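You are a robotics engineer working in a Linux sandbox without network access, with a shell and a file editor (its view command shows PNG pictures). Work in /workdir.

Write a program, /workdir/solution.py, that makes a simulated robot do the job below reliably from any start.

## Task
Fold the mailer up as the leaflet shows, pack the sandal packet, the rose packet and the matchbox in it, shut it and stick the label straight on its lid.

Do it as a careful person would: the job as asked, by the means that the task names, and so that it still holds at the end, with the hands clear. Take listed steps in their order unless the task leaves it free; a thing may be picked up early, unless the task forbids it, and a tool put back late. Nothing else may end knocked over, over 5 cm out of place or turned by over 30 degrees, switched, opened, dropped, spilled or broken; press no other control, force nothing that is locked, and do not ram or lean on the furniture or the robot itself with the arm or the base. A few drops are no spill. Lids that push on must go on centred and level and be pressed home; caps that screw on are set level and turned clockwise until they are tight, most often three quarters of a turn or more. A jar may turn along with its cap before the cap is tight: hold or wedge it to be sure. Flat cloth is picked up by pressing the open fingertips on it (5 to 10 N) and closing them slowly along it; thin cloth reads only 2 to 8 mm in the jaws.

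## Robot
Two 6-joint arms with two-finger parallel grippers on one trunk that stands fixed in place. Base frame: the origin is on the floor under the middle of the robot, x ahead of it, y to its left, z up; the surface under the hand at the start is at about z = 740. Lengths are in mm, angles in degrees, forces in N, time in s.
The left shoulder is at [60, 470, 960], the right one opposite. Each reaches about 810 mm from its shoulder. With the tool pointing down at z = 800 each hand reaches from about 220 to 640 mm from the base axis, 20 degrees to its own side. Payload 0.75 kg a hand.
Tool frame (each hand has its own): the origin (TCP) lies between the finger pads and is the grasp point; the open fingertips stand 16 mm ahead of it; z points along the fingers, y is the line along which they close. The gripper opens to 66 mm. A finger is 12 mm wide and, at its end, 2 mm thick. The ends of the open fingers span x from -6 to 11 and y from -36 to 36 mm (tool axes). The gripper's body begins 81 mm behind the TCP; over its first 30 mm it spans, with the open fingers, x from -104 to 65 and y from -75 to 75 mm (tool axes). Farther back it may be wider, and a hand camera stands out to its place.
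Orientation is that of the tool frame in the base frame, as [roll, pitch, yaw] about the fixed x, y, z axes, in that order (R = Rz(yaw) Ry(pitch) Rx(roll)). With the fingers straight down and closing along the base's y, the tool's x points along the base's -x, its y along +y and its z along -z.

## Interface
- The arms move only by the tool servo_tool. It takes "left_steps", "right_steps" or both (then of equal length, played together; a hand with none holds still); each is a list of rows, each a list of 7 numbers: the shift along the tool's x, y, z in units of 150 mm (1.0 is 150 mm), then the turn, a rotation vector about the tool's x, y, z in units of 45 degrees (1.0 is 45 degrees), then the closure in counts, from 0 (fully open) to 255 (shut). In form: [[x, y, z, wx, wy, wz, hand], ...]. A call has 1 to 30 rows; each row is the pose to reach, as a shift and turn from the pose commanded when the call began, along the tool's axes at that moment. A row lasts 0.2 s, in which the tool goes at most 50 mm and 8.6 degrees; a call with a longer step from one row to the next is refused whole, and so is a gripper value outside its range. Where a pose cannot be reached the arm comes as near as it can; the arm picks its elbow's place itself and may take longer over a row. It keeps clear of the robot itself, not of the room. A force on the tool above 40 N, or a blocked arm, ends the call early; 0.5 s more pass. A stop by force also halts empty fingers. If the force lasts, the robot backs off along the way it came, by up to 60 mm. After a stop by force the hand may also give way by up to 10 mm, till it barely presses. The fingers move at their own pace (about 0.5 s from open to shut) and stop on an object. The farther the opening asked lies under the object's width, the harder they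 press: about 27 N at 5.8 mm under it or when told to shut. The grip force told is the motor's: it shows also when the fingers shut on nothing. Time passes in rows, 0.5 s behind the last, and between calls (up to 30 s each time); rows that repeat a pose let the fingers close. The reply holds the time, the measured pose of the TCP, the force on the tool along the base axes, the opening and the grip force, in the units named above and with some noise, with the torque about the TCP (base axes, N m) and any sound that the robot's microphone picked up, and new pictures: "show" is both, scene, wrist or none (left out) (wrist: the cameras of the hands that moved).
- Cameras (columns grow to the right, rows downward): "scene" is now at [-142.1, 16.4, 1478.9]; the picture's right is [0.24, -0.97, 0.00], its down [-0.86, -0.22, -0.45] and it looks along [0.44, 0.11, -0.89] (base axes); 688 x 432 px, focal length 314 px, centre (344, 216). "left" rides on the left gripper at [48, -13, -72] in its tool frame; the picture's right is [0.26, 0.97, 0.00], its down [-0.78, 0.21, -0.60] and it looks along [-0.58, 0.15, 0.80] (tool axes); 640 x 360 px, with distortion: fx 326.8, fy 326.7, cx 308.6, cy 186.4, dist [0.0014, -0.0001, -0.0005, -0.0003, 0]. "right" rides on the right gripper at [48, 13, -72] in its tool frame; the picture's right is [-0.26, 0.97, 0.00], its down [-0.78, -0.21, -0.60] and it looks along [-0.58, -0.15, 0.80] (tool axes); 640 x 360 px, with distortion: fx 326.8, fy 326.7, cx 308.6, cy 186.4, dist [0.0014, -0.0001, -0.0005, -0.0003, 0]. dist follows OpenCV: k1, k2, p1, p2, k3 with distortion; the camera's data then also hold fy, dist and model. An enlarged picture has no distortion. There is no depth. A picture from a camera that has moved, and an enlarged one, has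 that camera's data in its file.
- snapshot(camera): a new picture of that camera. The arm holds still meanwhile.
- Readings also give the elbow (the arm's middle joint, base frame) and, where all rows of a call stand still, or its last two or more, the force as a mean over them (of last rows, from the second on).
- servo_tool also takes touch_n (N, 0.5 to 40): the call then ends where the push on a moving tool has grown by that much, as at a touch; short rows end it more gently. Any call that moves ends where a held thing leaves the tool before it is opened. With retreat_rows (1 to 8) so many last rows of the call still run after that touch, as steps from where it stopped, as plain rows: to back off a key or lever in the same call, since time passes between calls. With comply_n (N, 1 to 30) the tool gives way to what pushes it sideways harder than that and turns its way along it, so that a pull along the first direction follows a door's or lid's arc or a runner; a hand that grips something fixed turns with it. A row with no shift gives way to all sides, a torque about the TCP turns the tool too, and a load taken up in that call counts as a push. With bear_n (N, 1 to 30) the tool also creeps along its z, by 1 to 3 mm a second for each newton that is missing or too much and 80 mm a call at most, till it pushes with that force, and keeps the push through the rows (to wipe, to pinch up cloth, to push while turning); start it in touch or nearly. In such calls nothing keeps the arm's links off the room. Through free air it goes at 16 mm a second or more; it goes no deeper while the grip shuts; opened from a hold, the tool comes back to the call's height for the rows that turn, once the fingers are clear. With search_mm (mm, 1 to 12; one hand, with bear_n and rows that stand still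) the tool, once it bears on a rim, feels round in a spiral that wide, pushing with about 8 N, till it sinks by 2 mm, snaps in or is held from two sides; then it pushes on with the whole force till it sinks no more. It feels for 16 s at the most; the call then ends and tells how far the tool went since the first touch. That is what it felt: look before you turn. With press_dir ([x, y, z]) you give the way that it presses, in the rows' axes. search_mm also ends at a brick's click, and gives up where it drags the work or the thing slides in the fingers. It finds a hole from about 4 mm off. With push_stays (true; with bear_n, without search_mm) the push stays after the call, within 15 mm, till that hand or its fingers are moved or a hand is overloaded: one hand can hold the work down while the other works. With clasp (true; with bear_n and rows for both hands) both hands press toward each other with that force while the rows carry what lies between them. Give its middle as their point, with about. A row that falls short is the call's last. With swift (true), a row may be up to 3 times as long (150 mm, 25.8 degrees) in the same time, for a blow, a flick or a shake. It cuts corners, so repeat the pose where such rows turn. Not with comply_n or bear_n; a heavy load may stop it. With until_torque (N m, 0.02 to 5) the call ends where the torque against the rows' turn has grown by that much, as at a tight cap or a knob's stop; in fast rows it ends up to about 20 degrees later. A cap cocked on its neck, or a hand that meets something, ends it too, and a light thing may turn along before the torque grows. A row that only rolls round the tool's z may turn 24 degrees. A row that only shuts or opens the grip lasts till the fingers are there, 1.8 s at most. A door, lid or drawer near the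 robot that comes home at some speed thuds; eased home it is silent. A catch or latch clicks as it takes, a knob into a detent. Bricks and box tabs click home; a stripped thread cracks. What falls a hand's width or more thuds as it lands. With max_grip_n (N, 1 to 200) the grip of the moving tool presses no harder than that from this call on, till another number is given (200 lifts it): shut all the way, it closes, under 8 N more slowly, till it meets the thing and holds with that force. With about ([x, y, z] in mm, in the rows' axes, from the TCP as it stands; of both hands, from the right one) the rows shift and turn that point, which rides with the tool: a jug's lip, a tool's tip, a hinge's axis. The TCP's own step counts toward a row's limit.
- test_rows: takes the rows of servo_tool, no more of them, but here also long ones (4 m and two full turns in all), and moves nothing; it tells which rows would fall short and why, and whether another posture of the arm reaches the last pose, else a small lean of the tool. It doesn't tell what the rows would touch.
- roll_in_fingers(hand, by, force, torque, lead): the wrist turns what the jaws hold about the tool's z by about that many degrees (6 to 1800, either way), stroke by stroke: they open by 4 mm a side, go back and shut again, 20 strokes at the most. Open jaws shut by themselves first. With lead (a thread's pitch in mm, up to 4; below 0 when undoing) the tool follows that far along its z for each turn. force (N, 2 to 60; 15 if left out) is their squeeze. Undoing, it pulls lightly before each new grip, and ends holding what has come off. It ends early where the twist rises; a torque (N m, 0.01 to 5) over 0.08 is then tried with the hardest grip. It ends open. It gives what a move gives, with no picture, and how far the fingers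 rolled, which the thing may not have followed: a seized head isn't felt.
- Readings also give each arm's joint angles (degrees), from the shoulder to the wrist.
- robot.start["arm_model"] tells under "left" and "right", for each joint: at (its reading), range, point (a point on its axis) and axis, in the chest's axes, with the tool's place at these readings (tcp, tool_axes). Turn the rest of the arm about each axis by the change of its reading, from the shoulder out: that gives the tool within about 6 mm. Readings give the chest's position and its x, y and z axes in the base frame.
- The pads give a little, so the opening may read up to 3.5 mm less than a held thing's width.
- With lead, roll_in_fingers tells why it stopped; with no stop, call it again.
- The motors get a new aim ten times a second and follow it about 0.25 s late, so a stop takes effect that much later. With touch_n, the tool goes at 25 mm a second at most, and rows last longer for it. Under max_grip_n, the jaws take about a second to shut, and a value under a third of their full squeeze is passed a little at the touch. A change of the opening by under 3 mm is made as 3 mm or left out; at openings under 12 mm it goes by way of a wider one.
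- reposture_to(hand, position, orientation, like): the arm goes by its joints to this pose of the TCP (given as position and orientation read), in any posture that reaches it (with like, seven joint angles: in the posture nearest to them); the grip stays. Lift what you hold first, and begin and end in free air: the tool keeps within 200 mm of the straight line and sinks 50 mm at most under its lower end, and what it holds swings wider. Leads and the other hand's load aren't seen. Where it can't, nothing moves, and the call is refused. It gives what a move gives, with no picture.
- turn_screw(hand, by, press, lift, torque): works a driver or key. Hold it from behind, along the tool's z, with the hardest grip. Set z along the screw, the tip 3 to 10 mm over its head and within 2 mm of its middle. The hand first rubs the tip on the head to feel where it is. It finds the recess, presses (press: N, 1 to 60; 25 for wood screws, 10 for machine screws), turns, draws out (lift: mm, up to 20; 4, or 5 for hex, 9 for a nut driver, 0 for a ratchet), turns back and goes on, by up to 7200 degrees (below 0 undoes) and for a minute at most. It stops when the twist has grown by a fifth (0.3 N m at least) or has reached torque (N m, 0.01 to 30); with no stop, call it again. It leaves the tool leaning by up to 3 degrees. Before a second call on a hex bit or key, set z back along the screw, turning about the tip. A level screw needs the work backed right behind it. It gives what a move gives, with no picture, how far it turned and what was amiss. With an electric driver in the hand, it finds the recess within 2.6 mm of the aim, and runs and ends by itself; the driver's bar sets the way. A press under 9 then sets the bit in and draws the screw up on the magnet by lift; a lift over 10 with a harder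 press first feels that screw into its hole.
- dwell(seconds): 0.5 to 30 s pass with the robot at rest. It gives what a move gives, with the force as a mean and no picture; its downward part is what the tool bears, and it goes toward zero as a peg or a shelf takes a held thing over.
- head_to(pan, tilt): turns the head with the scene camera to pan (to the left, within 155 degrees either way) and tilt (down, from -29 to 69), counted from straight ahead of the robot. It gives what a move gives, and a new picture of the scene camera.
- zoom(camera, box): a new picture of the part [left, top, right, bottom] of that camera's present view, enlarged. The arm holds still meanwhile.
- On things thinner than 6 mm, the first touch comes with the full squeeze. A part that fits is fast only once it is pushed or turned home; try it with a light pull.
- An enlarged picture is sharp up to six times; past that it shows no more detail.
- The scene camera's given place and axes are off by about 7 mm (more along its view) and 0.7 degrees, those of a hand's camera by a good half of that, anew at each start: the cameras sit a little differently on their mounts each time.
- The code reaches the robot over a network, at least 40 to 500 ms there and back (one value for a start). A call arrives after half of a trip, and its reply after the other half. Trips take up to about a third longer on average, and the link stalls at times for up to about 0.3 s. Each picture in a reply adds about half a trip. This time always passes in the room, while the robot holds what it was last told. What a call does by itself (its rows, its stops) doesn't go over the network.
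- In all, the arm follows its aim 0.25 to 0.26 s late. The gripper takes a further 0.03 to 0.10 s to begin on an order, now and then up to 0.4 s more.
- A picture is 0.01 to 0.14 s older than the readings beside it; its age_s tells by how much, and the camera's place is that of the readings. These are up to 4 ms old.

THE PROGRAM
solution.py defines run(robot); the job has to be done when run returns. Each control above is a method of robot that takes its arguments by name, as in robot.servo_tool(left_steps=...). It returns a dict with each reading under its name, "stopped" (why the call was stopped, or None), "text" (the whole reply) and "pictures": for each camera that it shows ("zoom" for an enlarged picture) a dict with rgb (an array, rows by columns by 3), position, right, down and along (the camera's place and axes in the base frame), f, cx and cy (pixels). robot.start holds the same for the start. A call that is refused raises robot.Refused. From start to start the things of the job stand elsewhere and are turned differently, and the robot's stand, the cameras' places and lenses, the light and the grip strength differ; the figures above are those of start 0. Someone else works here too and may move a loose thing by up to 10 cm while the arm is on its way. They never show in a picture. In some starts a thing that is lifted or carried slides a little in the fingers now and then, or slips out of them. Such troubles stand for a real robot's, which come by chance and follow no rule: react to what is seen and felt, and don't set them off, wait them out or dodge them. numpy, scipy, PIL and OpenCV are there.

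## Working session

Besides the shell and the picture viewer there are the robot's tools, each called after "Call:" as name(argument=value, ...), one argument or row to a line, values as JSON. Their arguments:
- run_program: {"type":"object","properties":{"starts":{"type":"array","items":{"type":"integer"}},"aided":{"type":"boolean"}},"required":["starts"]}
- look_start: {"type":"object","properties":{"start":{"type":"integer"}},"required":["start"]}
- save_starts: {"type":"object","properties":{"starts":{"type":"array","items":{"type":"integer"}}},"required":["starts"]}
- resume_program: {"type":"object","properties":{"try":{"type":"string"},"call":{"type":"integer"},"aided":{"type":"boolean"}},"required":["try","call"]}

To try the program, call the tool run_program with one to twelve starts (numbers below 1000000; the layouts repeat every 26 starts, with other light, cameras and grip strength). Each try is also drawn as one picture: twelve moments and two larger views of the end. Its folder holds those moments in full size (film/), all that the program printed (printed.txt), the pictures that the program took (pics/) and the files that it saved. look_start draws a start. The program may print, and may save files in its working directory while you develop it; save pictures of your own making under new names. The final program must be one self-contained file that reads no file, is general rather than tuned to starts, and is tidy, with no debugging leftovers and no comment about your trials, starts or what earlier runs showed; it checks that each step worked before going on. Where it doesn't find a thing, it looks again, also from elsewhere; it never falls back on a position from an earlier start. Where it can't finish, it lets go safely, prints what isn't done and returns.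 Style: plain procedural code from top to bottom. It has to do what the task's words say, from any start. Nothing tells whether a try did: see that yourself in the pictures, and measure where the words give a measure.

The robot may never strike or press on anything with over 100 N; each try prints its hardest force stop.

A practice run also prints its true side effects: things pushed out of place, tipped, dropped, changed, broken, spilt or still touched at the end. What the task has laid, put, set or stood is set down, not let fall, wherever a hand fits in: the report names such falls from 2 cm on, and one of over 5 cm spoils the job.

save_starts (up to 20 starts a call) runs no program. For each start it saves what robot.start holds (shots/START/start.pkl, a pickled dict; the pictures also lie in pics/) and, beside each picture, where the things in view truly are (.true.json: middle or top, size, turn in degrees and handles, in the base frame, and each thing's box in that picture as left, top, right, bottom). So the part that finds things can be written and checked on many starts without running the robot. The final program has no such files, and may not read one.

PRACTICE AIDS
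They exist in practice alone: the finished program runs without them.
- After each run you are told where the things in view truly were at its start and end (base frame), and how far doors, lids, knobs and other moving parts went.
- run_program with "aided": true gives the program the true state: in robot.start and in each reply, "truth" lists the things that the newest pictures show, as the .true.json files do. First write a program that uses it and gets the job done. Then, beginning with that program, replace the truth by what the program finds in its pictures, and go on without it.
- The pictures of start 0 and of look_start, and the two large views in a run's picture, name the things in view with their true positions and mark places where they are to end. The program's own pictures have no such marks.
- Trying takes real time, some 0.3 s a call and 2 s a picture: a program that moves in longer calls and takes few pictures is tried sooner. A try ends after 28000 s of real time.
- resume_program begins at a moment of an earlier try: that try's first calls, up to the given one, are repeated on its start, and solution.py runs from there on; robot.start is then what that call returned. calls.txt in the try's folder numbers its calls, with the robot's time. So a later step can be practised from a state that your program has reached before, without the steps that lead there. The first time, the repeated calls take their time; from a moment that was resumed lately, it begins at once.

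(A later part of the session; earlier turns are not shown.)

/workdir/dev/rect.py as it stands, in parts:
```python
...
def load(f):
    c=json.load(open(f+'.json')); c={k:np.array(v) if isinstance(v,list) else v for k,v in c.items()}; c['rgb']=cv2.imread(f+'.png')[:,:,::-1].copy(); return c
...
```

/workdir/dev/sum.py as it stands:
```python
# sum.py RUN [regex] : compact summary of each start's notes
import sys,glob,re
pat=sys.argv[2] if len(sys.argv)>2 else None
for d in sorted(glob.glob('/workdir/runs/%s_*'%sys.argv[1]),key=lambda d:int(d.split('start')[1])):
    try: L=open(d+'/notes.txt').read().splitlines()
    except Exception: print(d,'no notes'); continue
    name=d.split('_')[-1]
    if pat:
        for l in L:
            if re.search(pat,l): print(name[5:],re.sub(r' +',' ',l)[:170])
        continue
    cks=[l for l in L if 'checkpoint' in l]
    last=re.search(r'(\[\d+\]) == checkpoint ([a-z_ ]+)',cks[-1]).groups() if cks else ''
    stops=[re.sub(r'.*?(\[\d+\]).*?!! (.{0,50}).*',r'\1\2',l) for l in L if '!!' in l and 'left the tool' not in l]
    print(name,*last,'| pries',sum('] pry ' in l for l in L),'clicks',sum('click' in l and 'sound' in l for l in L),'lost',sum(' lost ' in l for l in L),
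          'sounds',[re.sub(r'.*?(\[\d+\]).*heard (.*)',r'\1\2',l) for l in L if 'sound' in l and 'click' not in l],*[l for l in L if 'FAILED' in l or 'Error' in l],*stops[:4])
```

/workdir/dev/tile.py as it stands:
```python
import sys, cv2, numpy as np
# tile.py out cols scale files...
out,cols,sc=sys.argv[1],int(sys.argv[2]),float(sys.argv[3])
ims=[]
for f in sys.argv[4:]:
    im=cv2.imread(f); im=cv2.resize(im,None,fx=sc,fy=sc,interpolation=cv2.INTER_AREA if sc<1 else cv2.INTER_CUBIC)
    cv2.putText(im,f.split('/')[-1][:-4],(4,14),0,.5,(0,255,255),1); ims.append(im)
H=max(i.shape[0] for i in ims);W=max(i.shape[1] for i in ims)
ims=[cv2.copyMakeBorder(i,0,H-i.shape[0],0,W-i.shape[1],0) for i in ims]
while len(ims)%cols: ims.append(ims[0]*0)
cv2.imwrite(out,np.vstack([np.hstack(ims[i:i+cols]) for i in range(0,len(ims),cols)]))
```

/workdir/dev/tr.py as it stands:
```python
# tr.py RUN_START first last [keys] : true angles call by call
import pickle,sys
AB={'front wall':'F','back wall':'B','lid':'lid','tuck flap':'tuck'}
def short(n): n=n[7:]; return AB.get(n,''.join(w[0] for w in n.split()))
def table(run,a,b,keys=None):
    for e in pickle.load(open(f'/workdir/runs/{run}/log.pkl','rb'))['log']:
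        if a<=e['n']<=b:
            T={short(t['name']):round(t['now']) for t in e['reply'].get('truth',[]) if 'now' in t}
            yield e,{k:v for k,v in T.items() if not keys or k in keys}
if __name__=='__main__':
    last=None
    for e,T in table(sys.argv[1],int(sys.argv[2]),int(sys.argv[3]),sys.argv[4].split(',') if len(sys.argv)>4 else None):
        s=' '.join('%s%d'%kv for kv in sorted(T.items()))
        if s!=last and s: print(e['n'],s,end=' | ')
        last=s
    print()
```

```bash
cd /workdir; sed -n '/\[230\]/,$p' runs/073_start5/notes.txt | cut -c1-200; python3 dev/tr.py 073_start5 230 301 F,B,row,rwt,riw,rfe,rbe; cat dev/load.py
```

```text
[230] look [0.88] [356.4  -6.1 -92.1] front=71? back=62? ro=54? rt=2? ri=13
[230] == checkpoint side up [353, -8, 741] y-92 t0 iR=13
[230] == checkpoint after raise_sides [353, -8, 741] y-92 t0 iR=13
[237]   draw_back_wall l tip [-85.7  27.4  48. ] lag [0.9 0.6 0.7] F [ 0.5 -0.4  9.9] o42.9
[238]   draw_back_wall l tip [-85.9  16.6  45.9] lag [1.  1.8 1.8] F [7.5 7.3 0.4] o42.9
[239]   draw_back_wall l tip [-86.6   9.5  43.2] lag [1.7 2.1 2.7] F [ 7.7  7.  -1.1] o42.9
[241]   draw_back_wall l tip [-88.5   7.3  41.3] lag [ 3.7 -2.8  1.4] F [ 3.6  6.1 10.7] o41.8
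[242]   stood 87 85.84 0.88 [ 2.3 -0.  -0.3] 42.46
[249]   roll_side r tip [83.2 -3.2 74.7] lag [-2.1  0.2 -1.2] F [10.4 -5.5  1.8] o45.5
[250]   roll_side r tip [76.5 -1.  37.6] lag [-2.6 -2.  -0.3] F [ 0.6 -1.   4.1] o42.2
[251]   roll_side r tip [81.7 -0.5 19. ] lag [ 2.4 -2.4 -5.4] F [-9.   3.9  1.2] o13.6
[254]   seat_side r tip [82.9 -2.   8.7] lag [ 0.3 -0.9 -1.7] F [-0.4  0.7  7.5] o12.5
[262]   click_side r tip [82.4  1.6 55.1] lag [ 0.7 -4.4 -5. ] F [ 3.1 -1.5 13.7] o15.6
[263]   click_side r tip [84.   3.4 54.3] lag [-0.8 -6.1 -4.3] F [-6.9  4.3 25.2] o15.6
[270] look [0.68, 0.89] [354.7  -7.2 -92.7] front=78? back=68? ro=53? rt=44? ri=38? lfe=84? lbe=85? lo=41?
[277]   draw_back_wall l tip [-84.9  20.5  47.6] lag [-0.5  2.5  0.8] F [-0.9  0.3 10.6] o42.9
[278]   draw_back_wall l tip [-87.6  16.4  46.4] lag [ 2.3 -1.1  0.5] F [6.9 7.1 0.7] o42.9
[279]   draw_back_wall l tip [-87.1   9.6  43.8] lag [1.6 0.5 1.5] F [ 7.8  7.4 -0.6] o42.9
[281]   draw_back_wall l tip [-87.7   6.4  41.9] lag [ 2.4 -1.9  0.8] F [ 2.5  6.6 13. ] o41.8
[282]   stood 87 85.43 0.8 [ 1.9 -0.1  0.1] 34.57
[289]   roll_side r tip [72.9 -1.8 56. ] lag [ 0.7 -1.1 -0.3] F [ 9.1 -4.6  1.3] o47.1
[290]   roll_side r tip [74.2 -0.6 47.8] lag [-0.6 -2.2 -9.6] F [ 1.5 -3.2 20.6] o44.0
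[291]   !! stopped in row 6 (right hand): the force on the tool passed its limit at 47 N (the readings are from after the stop); the commanded pose is now the measured one
[292]   roll_side r tip [74.5 -0.4 48.3] lag [0. 0. 0.] F [ 0.9 -1.1  2.5] o34.5
[300] look [0.67, 0.89] [355.6  -7.5 -91.9] front=78? back=68? ro=54? rt=45? ri=35? lfe=83? lbe=83? lo=41?
[301] end [353, -9, 741] y-92 t0 
[301] FAILED the right side is not locked
230 riw13 | 231 B61 F71 rbe87 rfe85 riw13 row54 rwt1 | 233 B61 F87 rbe87 rfe85 riw13 row54 rwt1 | 235 F86 rfe85 row54 rwt1 | 240 F86 rbe87 rfe85 row54 | 241 F87 rbe87 rfe85 row54 | 243 F87 rbe87 rfe85 row53 | 245 B86 F87 rfe85 | 246 B86 F87 riw13 | 247 B86 F87 riw13 rwt1 | 248 B86 riw13 row53 rwt1 | 249 rfe90 riw32 row90 rwt24 | 250 rbe89 rfe89 riw32 row87 rwt87 | 251 rbe89 rfe89 riw73 row89 rwt92 | 252 rbe89 rfe89 riw90 row90 rwt80 | 253 rbe89 rfe89 riw91 row89 rwt81 | 254 rbe89 rfe89 riw92 row89 rwt80 | 256 rbe89 rfe89 riw84 row88 rwt78 | 257 rfe85 riw52 row55 rwt53 | 258 rfe85 riw52 rwt53 | 259 riw52 row55 rwt53 | 260 rbe87 rfe85 riw52 row55 rwt53 | 261 rbe87 rfe85 riw56 row54 rwt57 | 262 rbe87 rfe85 riw56 row53 rwt57 | 263 rbe87 rfe85 riw56 row53 rwt58 | 264 rbe87 rfe85 riw54 row53 rwt55 | 265 B86 riw52 | 266 B68 riw52 rwt53 | 267 rbe87 riw52 rwt53 | 268 B68 F78 | 271 B68 F78 rbe87 rfe85 riw52 row53 rwt53 | 273 B66 F86 rbe87 rfe85 riw52 row53 rwt53 | 275 F86 rfe85 riw52 row53 rwt53 | 276 F86 rfe85 riw52 row53 | 285 B87 F86 rfe85 riw52 | 286 B87 riw52 rwt53 | 288 rfe85 riw52 row53 rwt53 | 289 rbe87 rfe85 riw52 row53 rwt53 | 290 rbe88 rfe87 riw33 row50 rwt83 | 291 rbe128 rfe128 riw6 row56 rwt106 | 292 rbe117 rfe118 riw15 row54 rwt99 | 293 rbe126 rfe126 riw15 row56 rwt98 | 294 rbe118 rfe118 riw17 row54 rwt97 | 295 rfe85 riw14 rwt61 | 296 rfe85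 riw14 row54 rwt61 | 297 rbe87 rfe85 riw14 row54 rwt61 | 298 B68 F78 rbe87 rfe85 riw14 row54 rwt61 | 
import glob,pickle,sys
for f in sorted(glob.glob('/workdir/src/*.py')): exec(open(f).read())
np.set_printoptions(precision=2,suppress=True,linewidth=200)
def note(*a): print(*a)
def loadlog(run):
    d=pickle.load(open(f'/workdir/runs/{run}/log.pkl','rb')); S.update(d['S']); return d['log']
def loadpic(run,name):
    import json
    f=f'/workdir/runs/{run}/pics/{name}'; c=json.load(open(f+'.json')); c['rgb']=cv2.imread(f+'.png')[:,:,::-1].copy(); return camera_of(c)
def jac(h,q):
    p,R=forward(h,q); J=np.zeros((6,6))
    for j in range(6):
        d=np.zeros(6); d[j]=.01; p2,R2=forward(h,q+d); J[:3,j]=(p2-p)/1000/np.radians(.01); J[3:,j]=turn_of(R2@R.T)/.01
    return J
exec(open('/workdir/dev/common.py').read())
def zooms(run):
    "yield (log entry, camera with corrected pose, truth dict)"
    log=loadlog(run); E=[e for e in log if e['name']=='zoom']; F=sorted(glob.glob(f'/workdir/runs/{run}/pics/*_zoom.png'),key=lambda f:int(f.split('/')[-1].split('_')[0]))[-len(E):]
    for e,f in zip(E,F):
        c=dict(loadpic(run,f.split('/')[-1][:-4]),p=S['scene']['p'],R=S['scene']['R']); yield e,c,{t['name']:t for t in e['reply'].get('truth',[])}
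def true_angles(T): return {n:T['mailer '+l]['now'] for n,l in LONG.items() if 'mailer '+l in T}
def truth(r=None): return {t['name']: t for t in (r or S.get('last') or S['reply']).get('truth', [])}
```

```bash
cd /workdir; cat > dev/seat.py <<'E'
import sys,glob,re,pickle
for run in sys.argv[1:]:
  for d in sorted(glob.glob('/workdir/runs/%s_*'%run),key=lambda d:int(d.split('start')[1])):
    L=open(d+'/notes.txt').read().splitlines()
    R=[(int(m[1]),m[2]) for l in L for m in [re.match(r'\[(\d+)\]\s+seat_side (\w)',l)] if m]
    if not R: continue
    log={e['n']:e for e in pickle.load(open(d+'/log.pkl','rb'))['log']}
    for n,h in R:
        H='left' if h=='l' else 'right'; o=[]
        for k in range(n-3,n+4):
            r=log[k]['reply']; T={t['name']:t.get('now') for t in r.get('truth',[])}
            g=lambda s:'%.0f'%T['mailer %s %s'%(H,s)] if 'mailer %s %s'%(H,s) in T else '.'
            o.append('%s/%s/%s o%.1f g%.1f%s'%(g('outer wall'),g('wall top'),g('inner wall'),r[H+'_opening'],r[H+'_grasp_force'],'*' if 'click' in r.get('heard','') else ''))
        print(d[14:].replace('_start',' '),h,n,' | '.join(o[:4]+o[5:6]))
E
python3 dev/seat.py 071 072 073
```

```text
071 0 r 277 90/78/102 o8.9 g0.4 | 90/78/101 o8.7 g0.1 | 90/79/102 o6.3 g3.7 | 90/79/102 o6.3 g3.8 | 90/78/101 o22.2 g0.1
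071 0 l 304 90/22/99 o42.9 g0.0 | 91/49/129 o9.9 g1.4 | 90/54/125 o6.1 g3.0 | 90/55/124 o6.3 g3.9 | 90/47/121 o22.2 g0.9
071 2 r 263 86/76/42 o42.3 g0.5 | 89/76/100 o9.2 g3.8 | 90/75/101 o9.0 g2.6 | 90/73/102 o9.2 g3.0 | 89/71/94 o22.1 g0.1
071 3 r 251 90/82/98 o8.4 g0.2 | 90/82/97 o8.4 g0.3 | 90/83/97 o6.2 g3.7 | 90/87/93 o6.5 g3.8* | 89/87/92 o22.3 g0.1
071 3 l 270 89/20/104 o43.1 g0.0 | 91/51/127 o9.6 g0.6 | 90/54/125 o6.2 g3.7 | 90/55/125 o6.2 g3.8 | 90/47/121 o22.0 g0.2
071 4 r 238 90/77/103 o8.2 g0.7 | 90/77/102 o8.0 g0.1 | 90/78/102 o6.3 g3.2 | 90/82/99 o6.3 g3.3 | 89/81/98 o22.3 g0.0
071 4 l 265 90/47/128 o8.3 g1.9 | 90/48/128 o8.3 g2.1 | 90/48/127 o8.3 g2.4 | 90/48/127 o8.8 g2.7 | 90/40/124 o21.9 g0.2
071 8 r 264 90/80/100 o7.7 g0.7 | 90/80/100 o7.7 g0.5 | 90/81/99 o5.9 g5.1 | 90/86/94 o6.3 g3.7 | 89/86/94 o22.4 g0.1
071 8 l 291 90/48/128 o8.0 g1.9 | 90/49/127 o8.0 g2.5 | 90/54/125 o5.9 g4.7 | 90/55/124 o5.9 g3.6 | 90/46/120 o22.0 g0.2
071 9 r 262 88/71/47 o43.0 g0.0 | 90/64/113 o9.6 g0.8 | 90/64/116 o6.2 g3.5 | 90/63/116 o6.2 g4.6 | 89/59/109 o22.2 g0.1
071 10 r 263 87/70/46 o43.3 g0.1 | 90/64/112 o9.5 g1.2 | 90/64/116 o6.5 g3.0 | 90/63/116 o6.5 g3.5 | 89/58/106 o22.4 g0.1
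071 14 r 236 89/82/97 o9.2 g0.0 | 89/82/97 o9.2 g0.1 | 90/82/98 o6.3 g4.6 | 90/85/95 o6.7 g4.2 | 89/84/95 o22.5 g0.0
071 14 l 262 36/-1/6 o43.7 g0.0 | 38/-1/6 o9.2 g0.0 | 40/-1/6 o0.8 g33.2 | 40/-1/6 o0.8 g33.0 | 40/-1/6 o21.8 g0.1
071 14 l 290 26/1/19 o42.8 g0.1 | 26/1/19 o7.8 g0.0 | 26/1/19 o1.7 g5.9 | 26/1/19 o1.9 g2.8 | 26/1/19 o21.8 g0.1
071 15 r 300 89/84/95 o8.7 g0.0 | 89/85/95 o9.0 g0.0 | 90/86/95 o6.1 g4.4 | 90/87/94 o6.4 g5.1 | 89/87/92 o22.3 g0.0
071 15 l 326 88/33/92 o42.9 g0.2 | 91/50/128 o8.1 g1.6 | 90/54/125 o5.8 g5.5 | 90/55/124 o6.1 g3.6 | 90/46/119 o22.0 g0.5
072 3 r 253 90/81/98 o7.8 g0.1 | 90/81/98 o8.1 g0.4 | 90/83/97 o6.2 g3.6 | 90/88/92 o6.2 g3.5* | 89/88/91 o22.3 g0.1
072 3 l 274 90/80/101 o6.5 g1.8 | 90/80/101 o6.5 g2.0 | 90/80/101 o6.5 g1.9 | 90/89/92 o6.5 g2.4* | 89/88/91 o22.3 g0.0
072 9 r 264 90/78/101 o7.7 g0.1 | 90/79/100 o7.8 g0.7 | 90/81/100 o6.2 g3.6 | 90/88/92 o6.2 g4.1* | 89/87/92 o22.2 g0.0
072 9 l 286 90/80/100 o9.0 g0.8 | 90/80/99 o8.6 g0.1 | 90/82/99 o6.2 g3.9 | 90/85/95 o6.2 g3.4 | 89/84/95 o22.2 g0.1
072 12 r 235 89/75/100 o9.8 g0.8 | 90/79/100 o8.8 g0.4 | 90/80/100 o6.3 g2.9 | 90/88/92 o6.3 g2.9 | 89/87/92 o22.0 g0.0
072 12 l 263 90/74/104 o7.3 g1.2 | 90/74/104 o7.3 g0.9 | 90/76/105 o6.3 g3.7 | 90/86/95 o6.3 g3.6 | 89/85/94 o22.4 g0.0
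072 14 r 238 90/75/102 o8.6 g0.0 | 89/74/103 o9.0 g1.1 | 90/74/106 o6.3 g4.7 | 90/88/93 o6.3 g2.8* | 89/87/92 o22.3 g0.1
072 14 l 259 90/80/99 o8.0 g0.2 | 89/81/98 o8.0 g0.0 | 90/82/98 o6.3 g4.9 | 90/89/91 o6.3 g3.0* | 89/88/91 o22.3 g0.0
073 1 r 230 90/77/102 o7.8 g0.1 | 90/77/102 o7.5 g0.3 | 90/79/102 o6.0 g5.2 | 90/84/97 o6.3 g2.9 | 89/83/96 o22.2 g0.0
073 1 l 257 90/74/106 o9.3 g0.6 | 90/72/104 o9.3 g0.1 | 90/71/109 o6.0 g5.1 | 90/71/109 o6.0 g4.5 | 89/64/101 o22.2 g0.1
073 2 r 265 90/49/126 o8.5 g2.9 | 90/49/126 o8.5 g2.7 | 90/50/125 o8.5 g2.2 | 90/55/124 o6.2 g2.8 | 90/46/120 o22.3 g0.0
073 3 r 255 90/77/102 o8.1 g0.0 | 90/77/102 o8.4 g0.9 | 90/80/101 o6.2 g3.7 | 90/87/93 o6.2 g3.5 | 89/86/93 o22.3 g0.1
073 3 l 283 90/80/99 o7.8 g0.5 | 90/80/99 o8.1 g0.9 | 90/82/98 o6.2 g3.8 | 90/88/92 o6.2 g3.5* | 89/87/92 o22.3 g0.1
073 5 r 254 89/92/73 o13.6 g17.7 | 90/80/90 o11.0 g12.1 | 89/81/91 o11.2 g3.0 | 89/80/92 o12.5 g3.0 | 88/78/84 o22.7 g0.6
073 7 r 269 90/81/100 o9.0 g0.6 | 90/81/98 o8.7 g0.1 | 90/82/98 o6.1 g4.6 | 90/87/93 o6.4 g2.5 | 89/86/93 o22.3 g0.1
073 7 l 297 91/50/128 o9.9 g1.0 | 90/50/127 o9.6 g0.8 | 90/54/125 o6.1 g4.8 | 90/55/124 o6.1 g4.1 | 90/47/121 o22.0 g0.4
073 9 r 253 90/74/103 o9.4 g0.2 | 89/74/103 o9.4 g0.1 | 90/73/107 o6.2 g3.6 | 90/81/99 o6.2 g3.6 | 89/81/98 o22.2 g0.1
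073 9 r 290 89/86/93 o35.8 g0.0 | 89/86/93 o35.8 g0.1 | 90/86/95 o6.2 g4.1 | 90/87/93 o6.2 g4.3 | 89/86/93 o22.2 g0.1
073 9 l 319 90/78/101 o8.6 g0.3 | 90/79/100 o8.6 g0.5 | 90/80/100 o6.2 g4.1* | 90/84/96 o6.2 g4.8 | 89/84/95 o22.2 g0.1
073 11 r 267 90/52/125 o8.0 g2.2 | 90/51/124 o8.0 g2.3 | 90/51/124 o8.4 g3.2 | 90/55/124 o6.3 g2.6 | 90/45/116 o22.4 g0.4
073 12 r 248 90/77/102 o8.0 g0.1 | 90/77/102 o8.8 g1.3 | 90/78/102 o6.3 g3.0 | 90/85/96 o6.3 g3.2 | 89/84/95 o22.0 g0.1
073 12 r 285 89/84/96 o36.0 g0.0 | 89/84/96 o36.0 g0.0 | 90/84/97 o6.3 g3.5 | 90/86/95 o6.3 g2.9 | 89/85/94 o22.0 g0.1
073 12 l 314 90/81/98 o9.1 g0.7 | 90/81/98 o9.1 g0.6 | 90/83/98 o5.9 g8.0 | 90/89/92 o5.9 g7.4* | 89/88/91 o22.0 g0.0
073 15 r 257 90/80/99 o9.0 g0.5 | 90/80/99 o9.0 g1.4 | 90/81/99 o6.1 g4.6 | 90/88/92 o6.4 g1.3* | 89/88/92 o22.3 g0.0
073 15 l 279 90/83/98 o9.0 g0.7 | 89/83/96 o8.7 g0.0 | 90/84/96 o6.1 g5.1 | 90/89/92 o6.4 g2.8* | 89/88/91 o22.3 g0.0
073 16 r 267 90/81/98 o8.2 g0.2 | 90/81/98 o8.2 g0.5 | 90/82/98 o6.2 g5.0 | 90/88/92 o6.2 g2.6* | 89/87/92 o21.5 g0.1
073 16 l 288 90/47/128 o8.8 g0.8 | 90/48/128 o8.8 g1.2 | 90/55/125 o6.0 g4.2 | 90/55/124 o6.0 g3.0 | 89/45/118 o22.2 g0.1
```

```bash
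cd /workdir; for s in 2 11; do echo == $s; sed -n '/after raise_sides/,$p' runs/073_start$s/notes.txt | grep -v "checkpoint" | head -32 | cut -c1-130; python3 dev/tr.py 073_start$s 217 260 F,B,lfe,lbe,low; done
```

```text
== 2
[224]   draw_back_wall l tip [-86.   26.6  47.4] lag [1.5 2.  1.3] F [2.6 2.3 8.8] o42.8
[225]   draw_back_wall l tip [-87.1  18.7  45.9] lag [2.5 0.1 1.9] F [ 8.   6.9 -0.9] o42.8
[226]   draw_back_wall l tip [-88.    9.6  42.5] lag [3.3 2.2 3.4] F [ 8.4  7.1 -2.9] o42.8
[228]   draw_back_wall l tip [-90.   8.  41.] lag [ 5.4 -3.6  1.7] F [0.7 4.9 8.4] o41.6
[229]   stood 87 82.38 0.89 [ 2.2 -0.8 -0.4] 40.81
[235]   draw_back_wall l tip [-85.6  20.6  47.5] lag [1.  2.5 1.6] F [1.9 0.7 7.1] o39.6
[236]   draw_back_wall l tip [-88.5  16.7  46. ] lag [ 3.9 -2.1  1.2] F [ 7.4  6.8 -1.7] o39.8
[237]   draw_back_wall l tip [-87.1  10.   43.5] lag [ 2.3 -1.   1.6] F [ 9.5  8.3 -0.6] o39.8
[239]   draw_back_wall l tip [-88.2   5.3  41.1] lag [ 3.5 -2.3  0.8] F [3.7 8.  9.6] o38.9
[240]   stood 91.0 83.45 0.9 [ 2.  -1.  -0.3] 37.27
[246]   draw_back_wall l tip [-85.7  20.8  48.1] lag [1.1 3.3 1.8] F [0.7 0.6 8.2] o36.6
[247]   draw_back_wall l tip [-88.   16.8  46.5] lag [ 3.4 -2.   1.2] F [ 8.8  7.2 -1. ] o36.8
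[248]   draw_back_wall l tip [-87.4   9.5  43.7] lag [ 2.7 -1.2  1.4] F [ 8.6  8.8 -1.6] o36.8
[250]   draw_back_wall l tip [-86.3   3.3  43. ] lag [ 1.8 -1.6 -2. ] F [-1.7  2.4 13.8] o36.8
[251]   stood 94.55 88.41 0.9 [ 1.8 -1.  -0.4] 41.48
[258]   roll_side r tip [81.  -3.9 75.5] lag [-0.   0.9 -2. ] F [ 9.1 -5.7  0.7] o45.5
[259]   roll_side r tip [74.7 -2.4 37.4] lag [-1.  -0.6 -0.1] F [-1.6  1.7  4.1] o43.0
[260]   !! stopped in row 16 (right hand): the held thing left the tool; the commanded pose is now the measured one
[261]   roll_side r tip [83.8 -1.5 17.3] lag [ 0.4 -1.5 -3.7] F [ 0.8 -0.7 -0.5] o9.2
[262]   !! stopped in row 2 (right hand): the held thing left the tool; the commanded pose is now the measured one
[265]   seat_side r tip [85.3 -3.7  5.6] lag [-1.9  0.7  1.4] F [ 0.6 -0.1  6.2] o6.2
[273]   click_side r tip [83.  -3.7 51.3] lag [ 0.2  0.7 -1.2] F [ 0.9 -1.1 11.6] o15.9
[274]   click_side r tip [82.3 -3.5 50.9] lag [ 0.9  0.6 -0.8] F [-5.7  4.3 22.6] o15.6
[281] look [0.74, 0.85] [363.9 -29.3 -87.4] front=78? back=68? ro=54? rt=15(28) ri=16(73) lfe=82? lbe=82? lo=42?
[288]   draw_back_wall l tip [-87.4  19.   46.4] lag [0.9 3.5 1.8] F [-1.2 -1.9  8.5] o43.7
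[289]   draw_back_wall l tip [-89.6  15.2  45.2] lag [ 3.1 -0.3  1.6] F [8.3 7.  0.4] o43.7
[290]   draw_back_wall l tip [-89.4   9.9  42.9] lag [2.9 0.  2.3] F [8.1 6.  0. ] o43.7
[292]   draw_back_wall l tip [-89.8   8.2  41.4] lag [ 3.3 -3.7  1.3] F [ 3.9  6.9 12.9] o42.8
[293]   stood 87 83.34 0.86 [ 2.3 -0.3 -0.2] 39.55
[299]   draw_back_wall l tip [-88.1  20.7  47.4] lag [1.7 3.2 1.7] F [-1.8 -2.2  7.5] o40.7
[300]   draw_back_wall l tip [-89.6  15.5  45.2] lag [ 3.1 -0.2  2.1] F [ 9.2  6.9 -1.2] o40.7
[301]   draw_back_wall l tip [-88.9   9.1  42.8] lag [2.4 0.4 2.4] F [ 8.7  6.8 -1.4] o40.7
218 B61 F71 lfe84 low52 | 219 B61 F71 lbe87 lfe84 low52 | 220 B61 F87 lbe87 lfe85 low52 | 221 B61 F86 lbe87 lfe84 low52 | 222 F86 lbe87 lfe84 low52 | 224 F85 lbe87 lfe84 low52 | 225 F85 lbe84 lfe84 low52 | 226 F85 lbe83 lfe84 low52 | 227 F85 lbe82 lfe83 low48 | 228 F86 lbe80 lfe81 low40 | 230 F86 lbe81 lfe81 low41 | 235 F85 lbe81 lfe81 low41 | 236 F85 lbe75 lfe81 low41 | 237 F85 lbe79 lfe81 low41 | 238 F86 lbe81 lfe81 low41 | 239 F86 lbe79 lfe81 low36 | 241 F86 lbe80 lfe81 low38 | 242 F86 lbe80 lfe81 low39 | 245 F86 lbe80 lfe81 low40 | 246 F86 lbe81 lfe81 low40 | 247 F86 lbe76 lfe81 low40 | 248 F86 lbe79 lfe81 low40 | 249 F86 lbe80 lfe81 low40 | 250 F85 lbe80 lfe81 low41 | 252 F86 lbe80 lfe82 low41 | 253 F82 lbe80 lfe82 low41 | 254 B77 F82 lbe80 lfe82 low41 | 255 B77 F82 lbe80 lfe81 low41 | 257 F82 lbe80 lfe81 low41 | 258 lbe80 lfe81 low41 | 
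== 11
[225]   draw_back_wall l tip [-84.6  23.5  46.8] lag [-0.2  5.2  1.8] F [-2.3 -2.2  8.3] o43.8
[226]   draw_back_wall l tip [-89.   19.1  45.3] lag [ 4.2 -0.3  2.5] F [ 8.   7.9 -2.3] o43.8
[227]   draw_back_wall l tip [-87.5   9.1  41.9] lag [2.7 2.6 4. ] F [ 7.6  7.3 -1.5] o43.8
[229]   draw_back_wall l tip [-90.    8.2  41.7] lag [ 5.3 -3.9  1. ] F [ 2.   5.9 12.2] o43.0
[230]   stood 87 78.49 0.89 [ 3.9  0.4 -0.3] 44.3
[236]   draw_back_wall l tip [-85.5  27.9  48.3] lag [0.8 2.1 1.2] F [0.9 0.9 8.8] o39.5
[237]   draw_back_wall l tip [-85.7  17.4  45.9] lag [1.  1.6 2.5] F [ 7.1  7.6 -0.2] o39.5
[238]   draw_back_wall l tip [-87.6  11.3  43.2] lag [ 2.8 -0.3  2.8] F [ 6.6  7.2 -1.7] o39.5
[240]   draw_back_wall l tip [-88.3   6.6  41. ] lag [ 3.6 -3.7  0.8] F [ 3.6  6.7 10.3] o38.8
[241]   stood 91.0 83.22 0.91 [ 3.7  0.5 -0.2] 40.26
[247]   draw_back_wall l tip [-85.5  21.4  48. ] lag [0.8 3.3 2. ] F [1.5 0.6 8. ] o36.4
[248]   draw_back_wall l tip [-87.7  16.4  45.8] lag [ 2.9 -1.4  2. ] F [ 9.   7.1 -0.7] o36.8
[249]   draw_back_wall l tip [-86.5   9.8  43.8] lag [ 1.8 -1.4  1.3] F [ 7.5  8.6 -0.9] o36.8
[251]   draw_back_wall l tip [-85.9   2.7  43. ] lag [ 1.3 -1.1 -2. ] F [ 0.2  4.6 15.5] o36.8
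[252]   stood 94.78 88.73 0.89 [ 3.7  0.3 -0.2] 42.15
[259]   roll_side r tip [84.2 -2.  72.2] lag [-3.1 -0.9  1.4] F [ 8.7 -5.2  2.4] o45.8
[260]   roll_side r tip [77.9 -0.6 36.8] lag [-4.  -2.3  0.5] F [-1.7 -0.1  4.8] o43.0
[261]   !! stopped in row 16 (right hand): the held thing left the tool; the commanded pose is now the measured one
[262]   !! stopped in row 1 (right hand): the held thing left the tool; the commanded pose is now the measured one
[264]   roll_side r tip [89.1 -1.3 14.5] lag [-4.7 -1.7 -0.9] F [-6.2  4.2 -1. ] o8.0
[267]   seat_side r tip [89.4 -5.   4.1] lag [-5.9  1.9  2.9] F [ 4.4 -2.   5.6] o6.3
[275]   click_side r tip [81.8 -5.2 52.4] lag [ 1.4  2.2 -2.3] F [-1.  -0.5 13.4] o16.1
[276]   click_side r tip [82.  -5.1 51.8] lag [ 1.1  2.1 -1.7] F [-4.1  3.1 23.4] o15.7
[283] look [0.71, 0.89] [357.  -25.7 -90.1] front=78? back=72? ro=47? rt=54(28) ri=49? lfe=80? lbe=81? lo=42?
[290]   draw_back_wall l tip [-88.4  14.2  45. ] lag [1.2 4.8 2.7] F [1.1 1.1 7.8] o43.4
[291]   draw_back_wall l tip [-90.5  12.6  43.9] lag [3.3 0.  2.2] F [ 6.9  7.2 -2. ] o43.8
[292]   draw_back_wall l tip [-89.8   8.8  42.4] lag [2.5 0.1 2.4] F [ 7.6  5.9 -0.3] o43.8
[294]   draw_back_wall l tip [-90.6   6.4  40.8] lag [ 3.4 -2.   1.9] F [-4.2 -0.1 10. ] o43.0
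[295]   stood 87 83.26 0.8 [ 1.5 -0.8 -0.4] 40.68
[301]   draw_back_wall l tip [-89.2  17.3  45.7] lag [2.  3.3 2.9] F [-0.7 -1.2  7.5] o40.6
[302]   draw_back_wall l tip [-90.   14.4  44.7] lag [ 2.7 -1.4  2. ] F [ 8.1  6.2 -1.3] o40.6
[303]   draw_back_wall l tip [-89.7   7.5  41.7] lag [2.4 0.8 3. ] F [ 8.   6.9 -1.6] o40.6
219 B60 F72 lfe82 low53 | 220 B60 F72 lbe88 lfe82 low53 | 221 B61 F87 lbe88 lfe85 low52 | 222 B61 F86 lbe88 lfe84 low52 | 223 F86 lbe88 lfe84 low52 | 225 F86 lbe89 lfe84 low52 | 226 F86 lbe80 lfe84 low52 | 227 F86 lbe84 lfe84 low52 | 228 F86 lbe82 lfe82 low46 | 229 F86 lbe81 lfe82 low44 | 231 F86 lbe84 lfe82 low43 | 237 F86 lbe83 lfe82 low43 | 238 F86 lbe80 lfe82 low43 | 239 F86 lbe81 lfe82 low42 | 240 F86 lbe80 lfe81 low40 | 241 F86 lbe80 lfe81 low39 | 242 F86 lbe80 lfe81 low40 | 245 F86 lbe80 lfe81 low41 | 248 F86 lbe76 lfe81 low41 | 249 F86 lbe79 lfe81 low41 | 250 F86 lbe80 lfe81 low41 | 253 F86 lbe80 lfe81 low42 | 254 F84 lbe80 lfe81 low42 | 255 B77 F84 lbe80 lfe81 low42 | 258 F84 lbe80 lfe81 low42 | 259 lbe80 lfe81 low42 | 
```

```bash
cd /workdir; for s in 10; do echo == $s; sed -n '/after raise_sides/,$p' runs/073_start$s/notes.txt | grep -v "checkpoint" | head -32 | cut -c1-130; python3 dev/tr.py 073_start$s 217 280 F,B,lfe,lbe,low; done;  python3 dev/sum.py 073 "calibrated" | cut -c1-80; python3 dev/sum.py 073 "stood"
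```

```text
== 10
[226]   draw_back_wall l tip [-85.4  25.4  47.4] lag [0.5 3.5 1.2] F [-1.1 -1.5  9. ] o42.9
[227]   draw_back_wall l tip [-88.   16.6  44.8] lag [3.  2.3 3. ] F [ 7.   7.2 -1.8] o42.9
[228]   draw_back_wall l tip [-88.5  10.5  42. ] lag [3.6 1.3 4. ] F [ 7.4  7.8 -2.4] o42.9
[230]   draw_back_wall l tip [-89.3   9.6  41.4] lag [ 4.4 -5.2  1.3] F [ 4.   9.9 10.6] o41.4
[231]   stood 87 78.59 0.73 [ 2.9 -0.9 -1.1] 43.02
[237]   draw_back_wall l tip [-82.9  27.8  50.7] lag [-1.9  2.7 -1.2] F [ 1.7  3.2 13.4] o39.5
[238]   draw_back_wall l tip [-84.8  15.6  46.9] lag [-0.1  3.7  1.5] F [5.9 6.8 1. ] o39.5
[239]   draw_back_wall l tip [-87.4   8.5  42.7] lag [2.4 2.7 3.3] F [ 7.4  6.8 -0.7] o39.5
[241]   draw_back_wall l tip [-89.2   6.9  41.3] lag [ 4.4 -4.1  0.6] F [ 2.4  6.  11.5] o38.8
[242]   stood 91.0 81.31 0.74 [ 2.8 -1.  -1. ] 37.27
[248]   draw_back_wall l tip [-88.3  27.4  43.5] lag [3.3 4.3 7. ] F [-1.4 -0.8  2.5] o36.9
[249]   draw_back_wall l tip [-89.3  15.8  40.8] lag [4.2 3.6 8.4] F [ 6.9  8.8 -4.7] o36.9
[250]   draw_back_wall l tip [-88.9   8.2  39.6] lag [3.9 2.2 6.5] F [ 8.   9.6 -3.6] o36.9
[252]   draw_back_wall l tip [-90.    6.   39.6] lag [ 5.2 -4.5  1.3] F [ 4.6 11.6 11. ] o35.7
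[253]   stood 95.0 56.04 0.77 [ 2.6 -1.  -0.9] 38.52
[259]   draw_back_wall l tip [-88.5  27.5  43.6] lag [3.5 4.3 6.9] F [0.1 0.7 3.5] o36.9
[260]   draw_back_wall l tip [-90.1  16.1  39.6] lag [5.1 3.3 9.6] F [ 7.8  9.2 -4.4] o36.9
[261]   draw_back_wall l tip [-89.7   8.7  38.9] lag [4.7 1.7 7.3] F [ 7.7 10.3 -3.9] o36.9
[263]   draw_back_wall l tip [-89.4   6.2  39.1] lag [ 4.5 -4.7  1.8] F [ 1.4  8.4 11.4] o35.7
[264]   stood 95.0 56.57 0.77 [ 2.3 -0.9 -0.6] 40.03
[270]   draw_back_wall l tip [-87.8  26.9  43.7] lag [2.7 4.8 6.7] F [-0.7 -1.7  2.6] o36.9
[271]   draw_back_wall l tip [-88.9  15.6  40.8] lag [3.8 3.9 8.4] F [ 7.5  9.5 -3.9] o36.9
[272]   draw_back_wall l tip [-88.9   8.4  39.2] lag [3.9 2.  6.9] F [ 7.7 10.  -4.3] o36.9
[274]   draw_back_wall l tip [-89.8   6.1  39. ] lag [ 4.9 -4.6  1.9] F [ 1.8  6.5 10.7] o35.7
[275]   stood 95.0 56.73 0.76 [ 2.  -0.6 -0.5] 40.26
[279] end [354, -18, 741] y-96 t0 F=86 eLF=83 eRF=84 eLB=70 oL=42 oR=51 tL=1 tR=1 iL=14 wL=0
[279] FAILED the back wall could not be stood upright
217 B60 F68 lbe86 lfe83 low53 | 220 B60 F68 lfe83 low53 | 221 B60 F68 lbe86 lfe83 low53 | 222 B60 F87 lbe86 lfe85 low52 | 224 F87 lbe86 lfe85 low52 | 225 F86 lbe86 lfe84 low52 | 226 F86 lbe87 lfe84 low52 | 227 F86 lbe83 lfe84 low52 | 228 F86 lbe82 lfe84 low52 | 229 F86 lbe81 lfe83 low45 | 230 F87 lbe81 lfe83 low42 | 232 F86 lbe82 lfe83 low42 | 237 F86 lbe83 lfe83 low42 | 238 F86 lbe80 lfe83 low42 | 239 F86 lbe77 lfe83 low42 | 240 F86 lbe75 lfe82 low40 | 241 F87 lbe74 lfe81 low37 | 242 F87 lbe75 lfe81 low37 | 243 F86 lbe72 lfe82 low39 | 244 F86 lbe72 lfe82 low40 | 248 F86 lbe63 lfe82 low40 | 249 F86 lbe65 lfe82 low40 | 250 F86 lbe69 lfe82 low41 | 252 F86 lbe69 lfe82 low38 | 254 F86 lbe69 lfe83 low42 | 255 F86 lbe69 lfe82 low42 | 259 F86 lbe62 lfe82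 low42 | 261 F86 lbe69 lfe82 low42 | 263 F87 lbe69 lfe82 low40 | 265 F86 lbe69 lfe83 low42 | 269 F86 lbe70 lfe83 low42 | 270 F86 lbe64 lfe83 low42 | 271 F86 lbe65 lfe83 low42 | 272 F86 lbe69 lfe82 low42 | 274 F87 lbe69 lfe82 low40 | 276 F86 lbe70 lfe83 low42 | 
1 [24] calibrated [6, 6] 0.3 [354. -4.8 -78.6] {'left': array([ 1.2, 0. , -0.1, 
2 [24] calibrated [6, 6] 0.37 [370.1 -51.3 -86.3] {'left': array([-1. , 0.6, -0.
3 [24] calibrated [6, 6] 0.28 [396.3 18.9 -66.9] {'left': array([ 0.4, 0.2, -0.3
5 [24] calibrated [6, 6] 0.4 [ 345.3 92.5 -120.2] {'left': array([ 0.1, 0.1, -0.
6 [24] calibrated [6, 6] 0.56 [387.5 90.2 20.2] {'left': array([ 2.3, -0.5, 0.4,
7 [24] calibrated [6, 6] 0.3 [376.2 41.5 -99.6] {'left': array([ 0.1, 0.1, -0.1,
9 [22] calibrated [6, 6] 0.4 [396.1 144.7 -82. ] {'left': array([ 1. , -0.1, 0.1
10 [24] calibrated [6, 6] 0.39 [297.8 -28.3 -97.4] {'left': array([ 0.5, 0. , -0
11 [24] calibrated [6, 6] 0.32 [340.2 -23.2 -87.7] {'left': array([-2. , 0.9, -0
12 [24] calibrated [6, 6] 0.32 [316.7 28.2 -87.1] {'left': array([ 1. , 0.1, -0.
15 [24] calibrated [6, 6] 0.4 [345. -64.9 -82.9] {'left': array([ 1.5, -0.2, 0.1
16 [24] calibrated [6, 6] 0.34 [353.3 0.2 -89.6] {'left': array([-1.1, 0.7, -0.8
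1 [217] stood 87 85.55 0.9 [ 2.1 -0.5 -0.6] 47.87
2 [229] stood 87 82.38 0.89 [ 2.2 -0.8 -0.4] 40.81
2 [240] stood 91.0 83.45 0.9 [ 2. -1. -0.3] 37.27
2 [251] stood 94.55 88.41 0.9 [ 1.8 -1. -0.4] 41.48
2 [293] stood 87 83.34 0.86 [ 2.3 -0.3 -0.2] 39.55
2 [304] stood 90.66 83.95 0.87 [ 2. -0.5 -0.2] 36.48
2 [315] stood 93.71 85.88 0.86 [ 1.9 -0.7 -0.3] 41.19
3 [242] stood 87 85.96 0.9 [ 2.2 -0.9 -0.3] 44.39
5 [242] stood 87 85.84 0.88 [ 2.3 -0. -0.3] 42.46
5 [282] stood 87 85.43 0.8 [ 1.9 -0.1 0.1] 34.57
7 [255] stood 87 84.63 0.91 [ 2.6 0. -0.3] 42.21
9 [240] stood 87 84.78 0.87 [ 2. -0.8 -0.3] 43.44
9 [281] stood 87 87.81 0.85 [-0.8 -0.1 -0.1] 41.65
10 [231] stood 87 78.59 0.73 [ 2.9 -0.9 -1.1] 43.02
10 [242] stood 91.0 81.31 0.74 [ 2.8 -1. -1. ] 37.27
10 [253] stood 95.0 56.04 0.77 [ 2.6 -1. -0.9] 38.52
10 [264] stood 95.0 56.57 0.77 [ 2.3 -0.9 -0.6] 40.03
10 [275] stood 95.0 56.73 0.76 [ 2. -0.6 -0.5] 40.26
10 [279] FAILED the back wall could not be stood upright
11 [230] stood 87 78.49 0.89 [ 3.9 0.4 -0.3] 44.3
11 [241] stood 91.0 83.22 0.91 [ 3.7 0.5 -0.2] 40.26
11 [252] stood 94.78 88.73 0.89 [ 3.7 0.3 -0.2] 42.15
11 [295] stood 87 83.26 0.8 [ 1.5 -0.8 -0.4] 40.68
11 [306] stood 90.74 86.58 0.79 [ 1.3 -1.1 -0.4] 37.82
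12 [235] stood 87 84.26 0.91 [ 1.8 -0.5 -0.9] 44.08
12 [276] stood 87 88.13 0.89 [-1.9 0.2 -0.4] 39.54
15 [244] stood 87 85.34 0.91 [ 2. -0.4 -0.4] 38.3
16 [243] stood 87 83.45 0.87 [ 2.9 -0.6 -0.6] 39.16
16 [254] stood 90.55 84.45 0.89 [ 2.7 -0.8 -0.5] 36.49
```

```bash
cd /workdir; cat > dev/zp.py <<'E'
# zp.py RUN_START n... : file names of the pictures taken at those calls
import sys,pickle,glob
def files(run):
    log=pickle.load(open(f'/workdir/runs/{run}/log.pkl','rb'))['log']
    E=[e for e in log if e['name']=='zoom']; F=sorted(glob.glob(f'/workdir/runs/{run}/pics/*_zoom.png'),key=lambda f:int(f.split('/')[-1].split('_')[0]))[-len(E):]
    return {e['n']:f for e,f in zip(E,F)}
if __name__=='__main__':
    F=files(sys.argv[1]); print(*[F[int(n)] for n in sys.argv[2:]]) if len(sys.argv)>2 else print(*F)
E
python3 dev/tile.py view/a.png 2 1 $(python3 dev/zp.py 073_start3 242) $(python3 dev/zp.py 073_start2 229 251) $(python3 dev/zp.py 073_start10 242)
```

```text
(no output)
```

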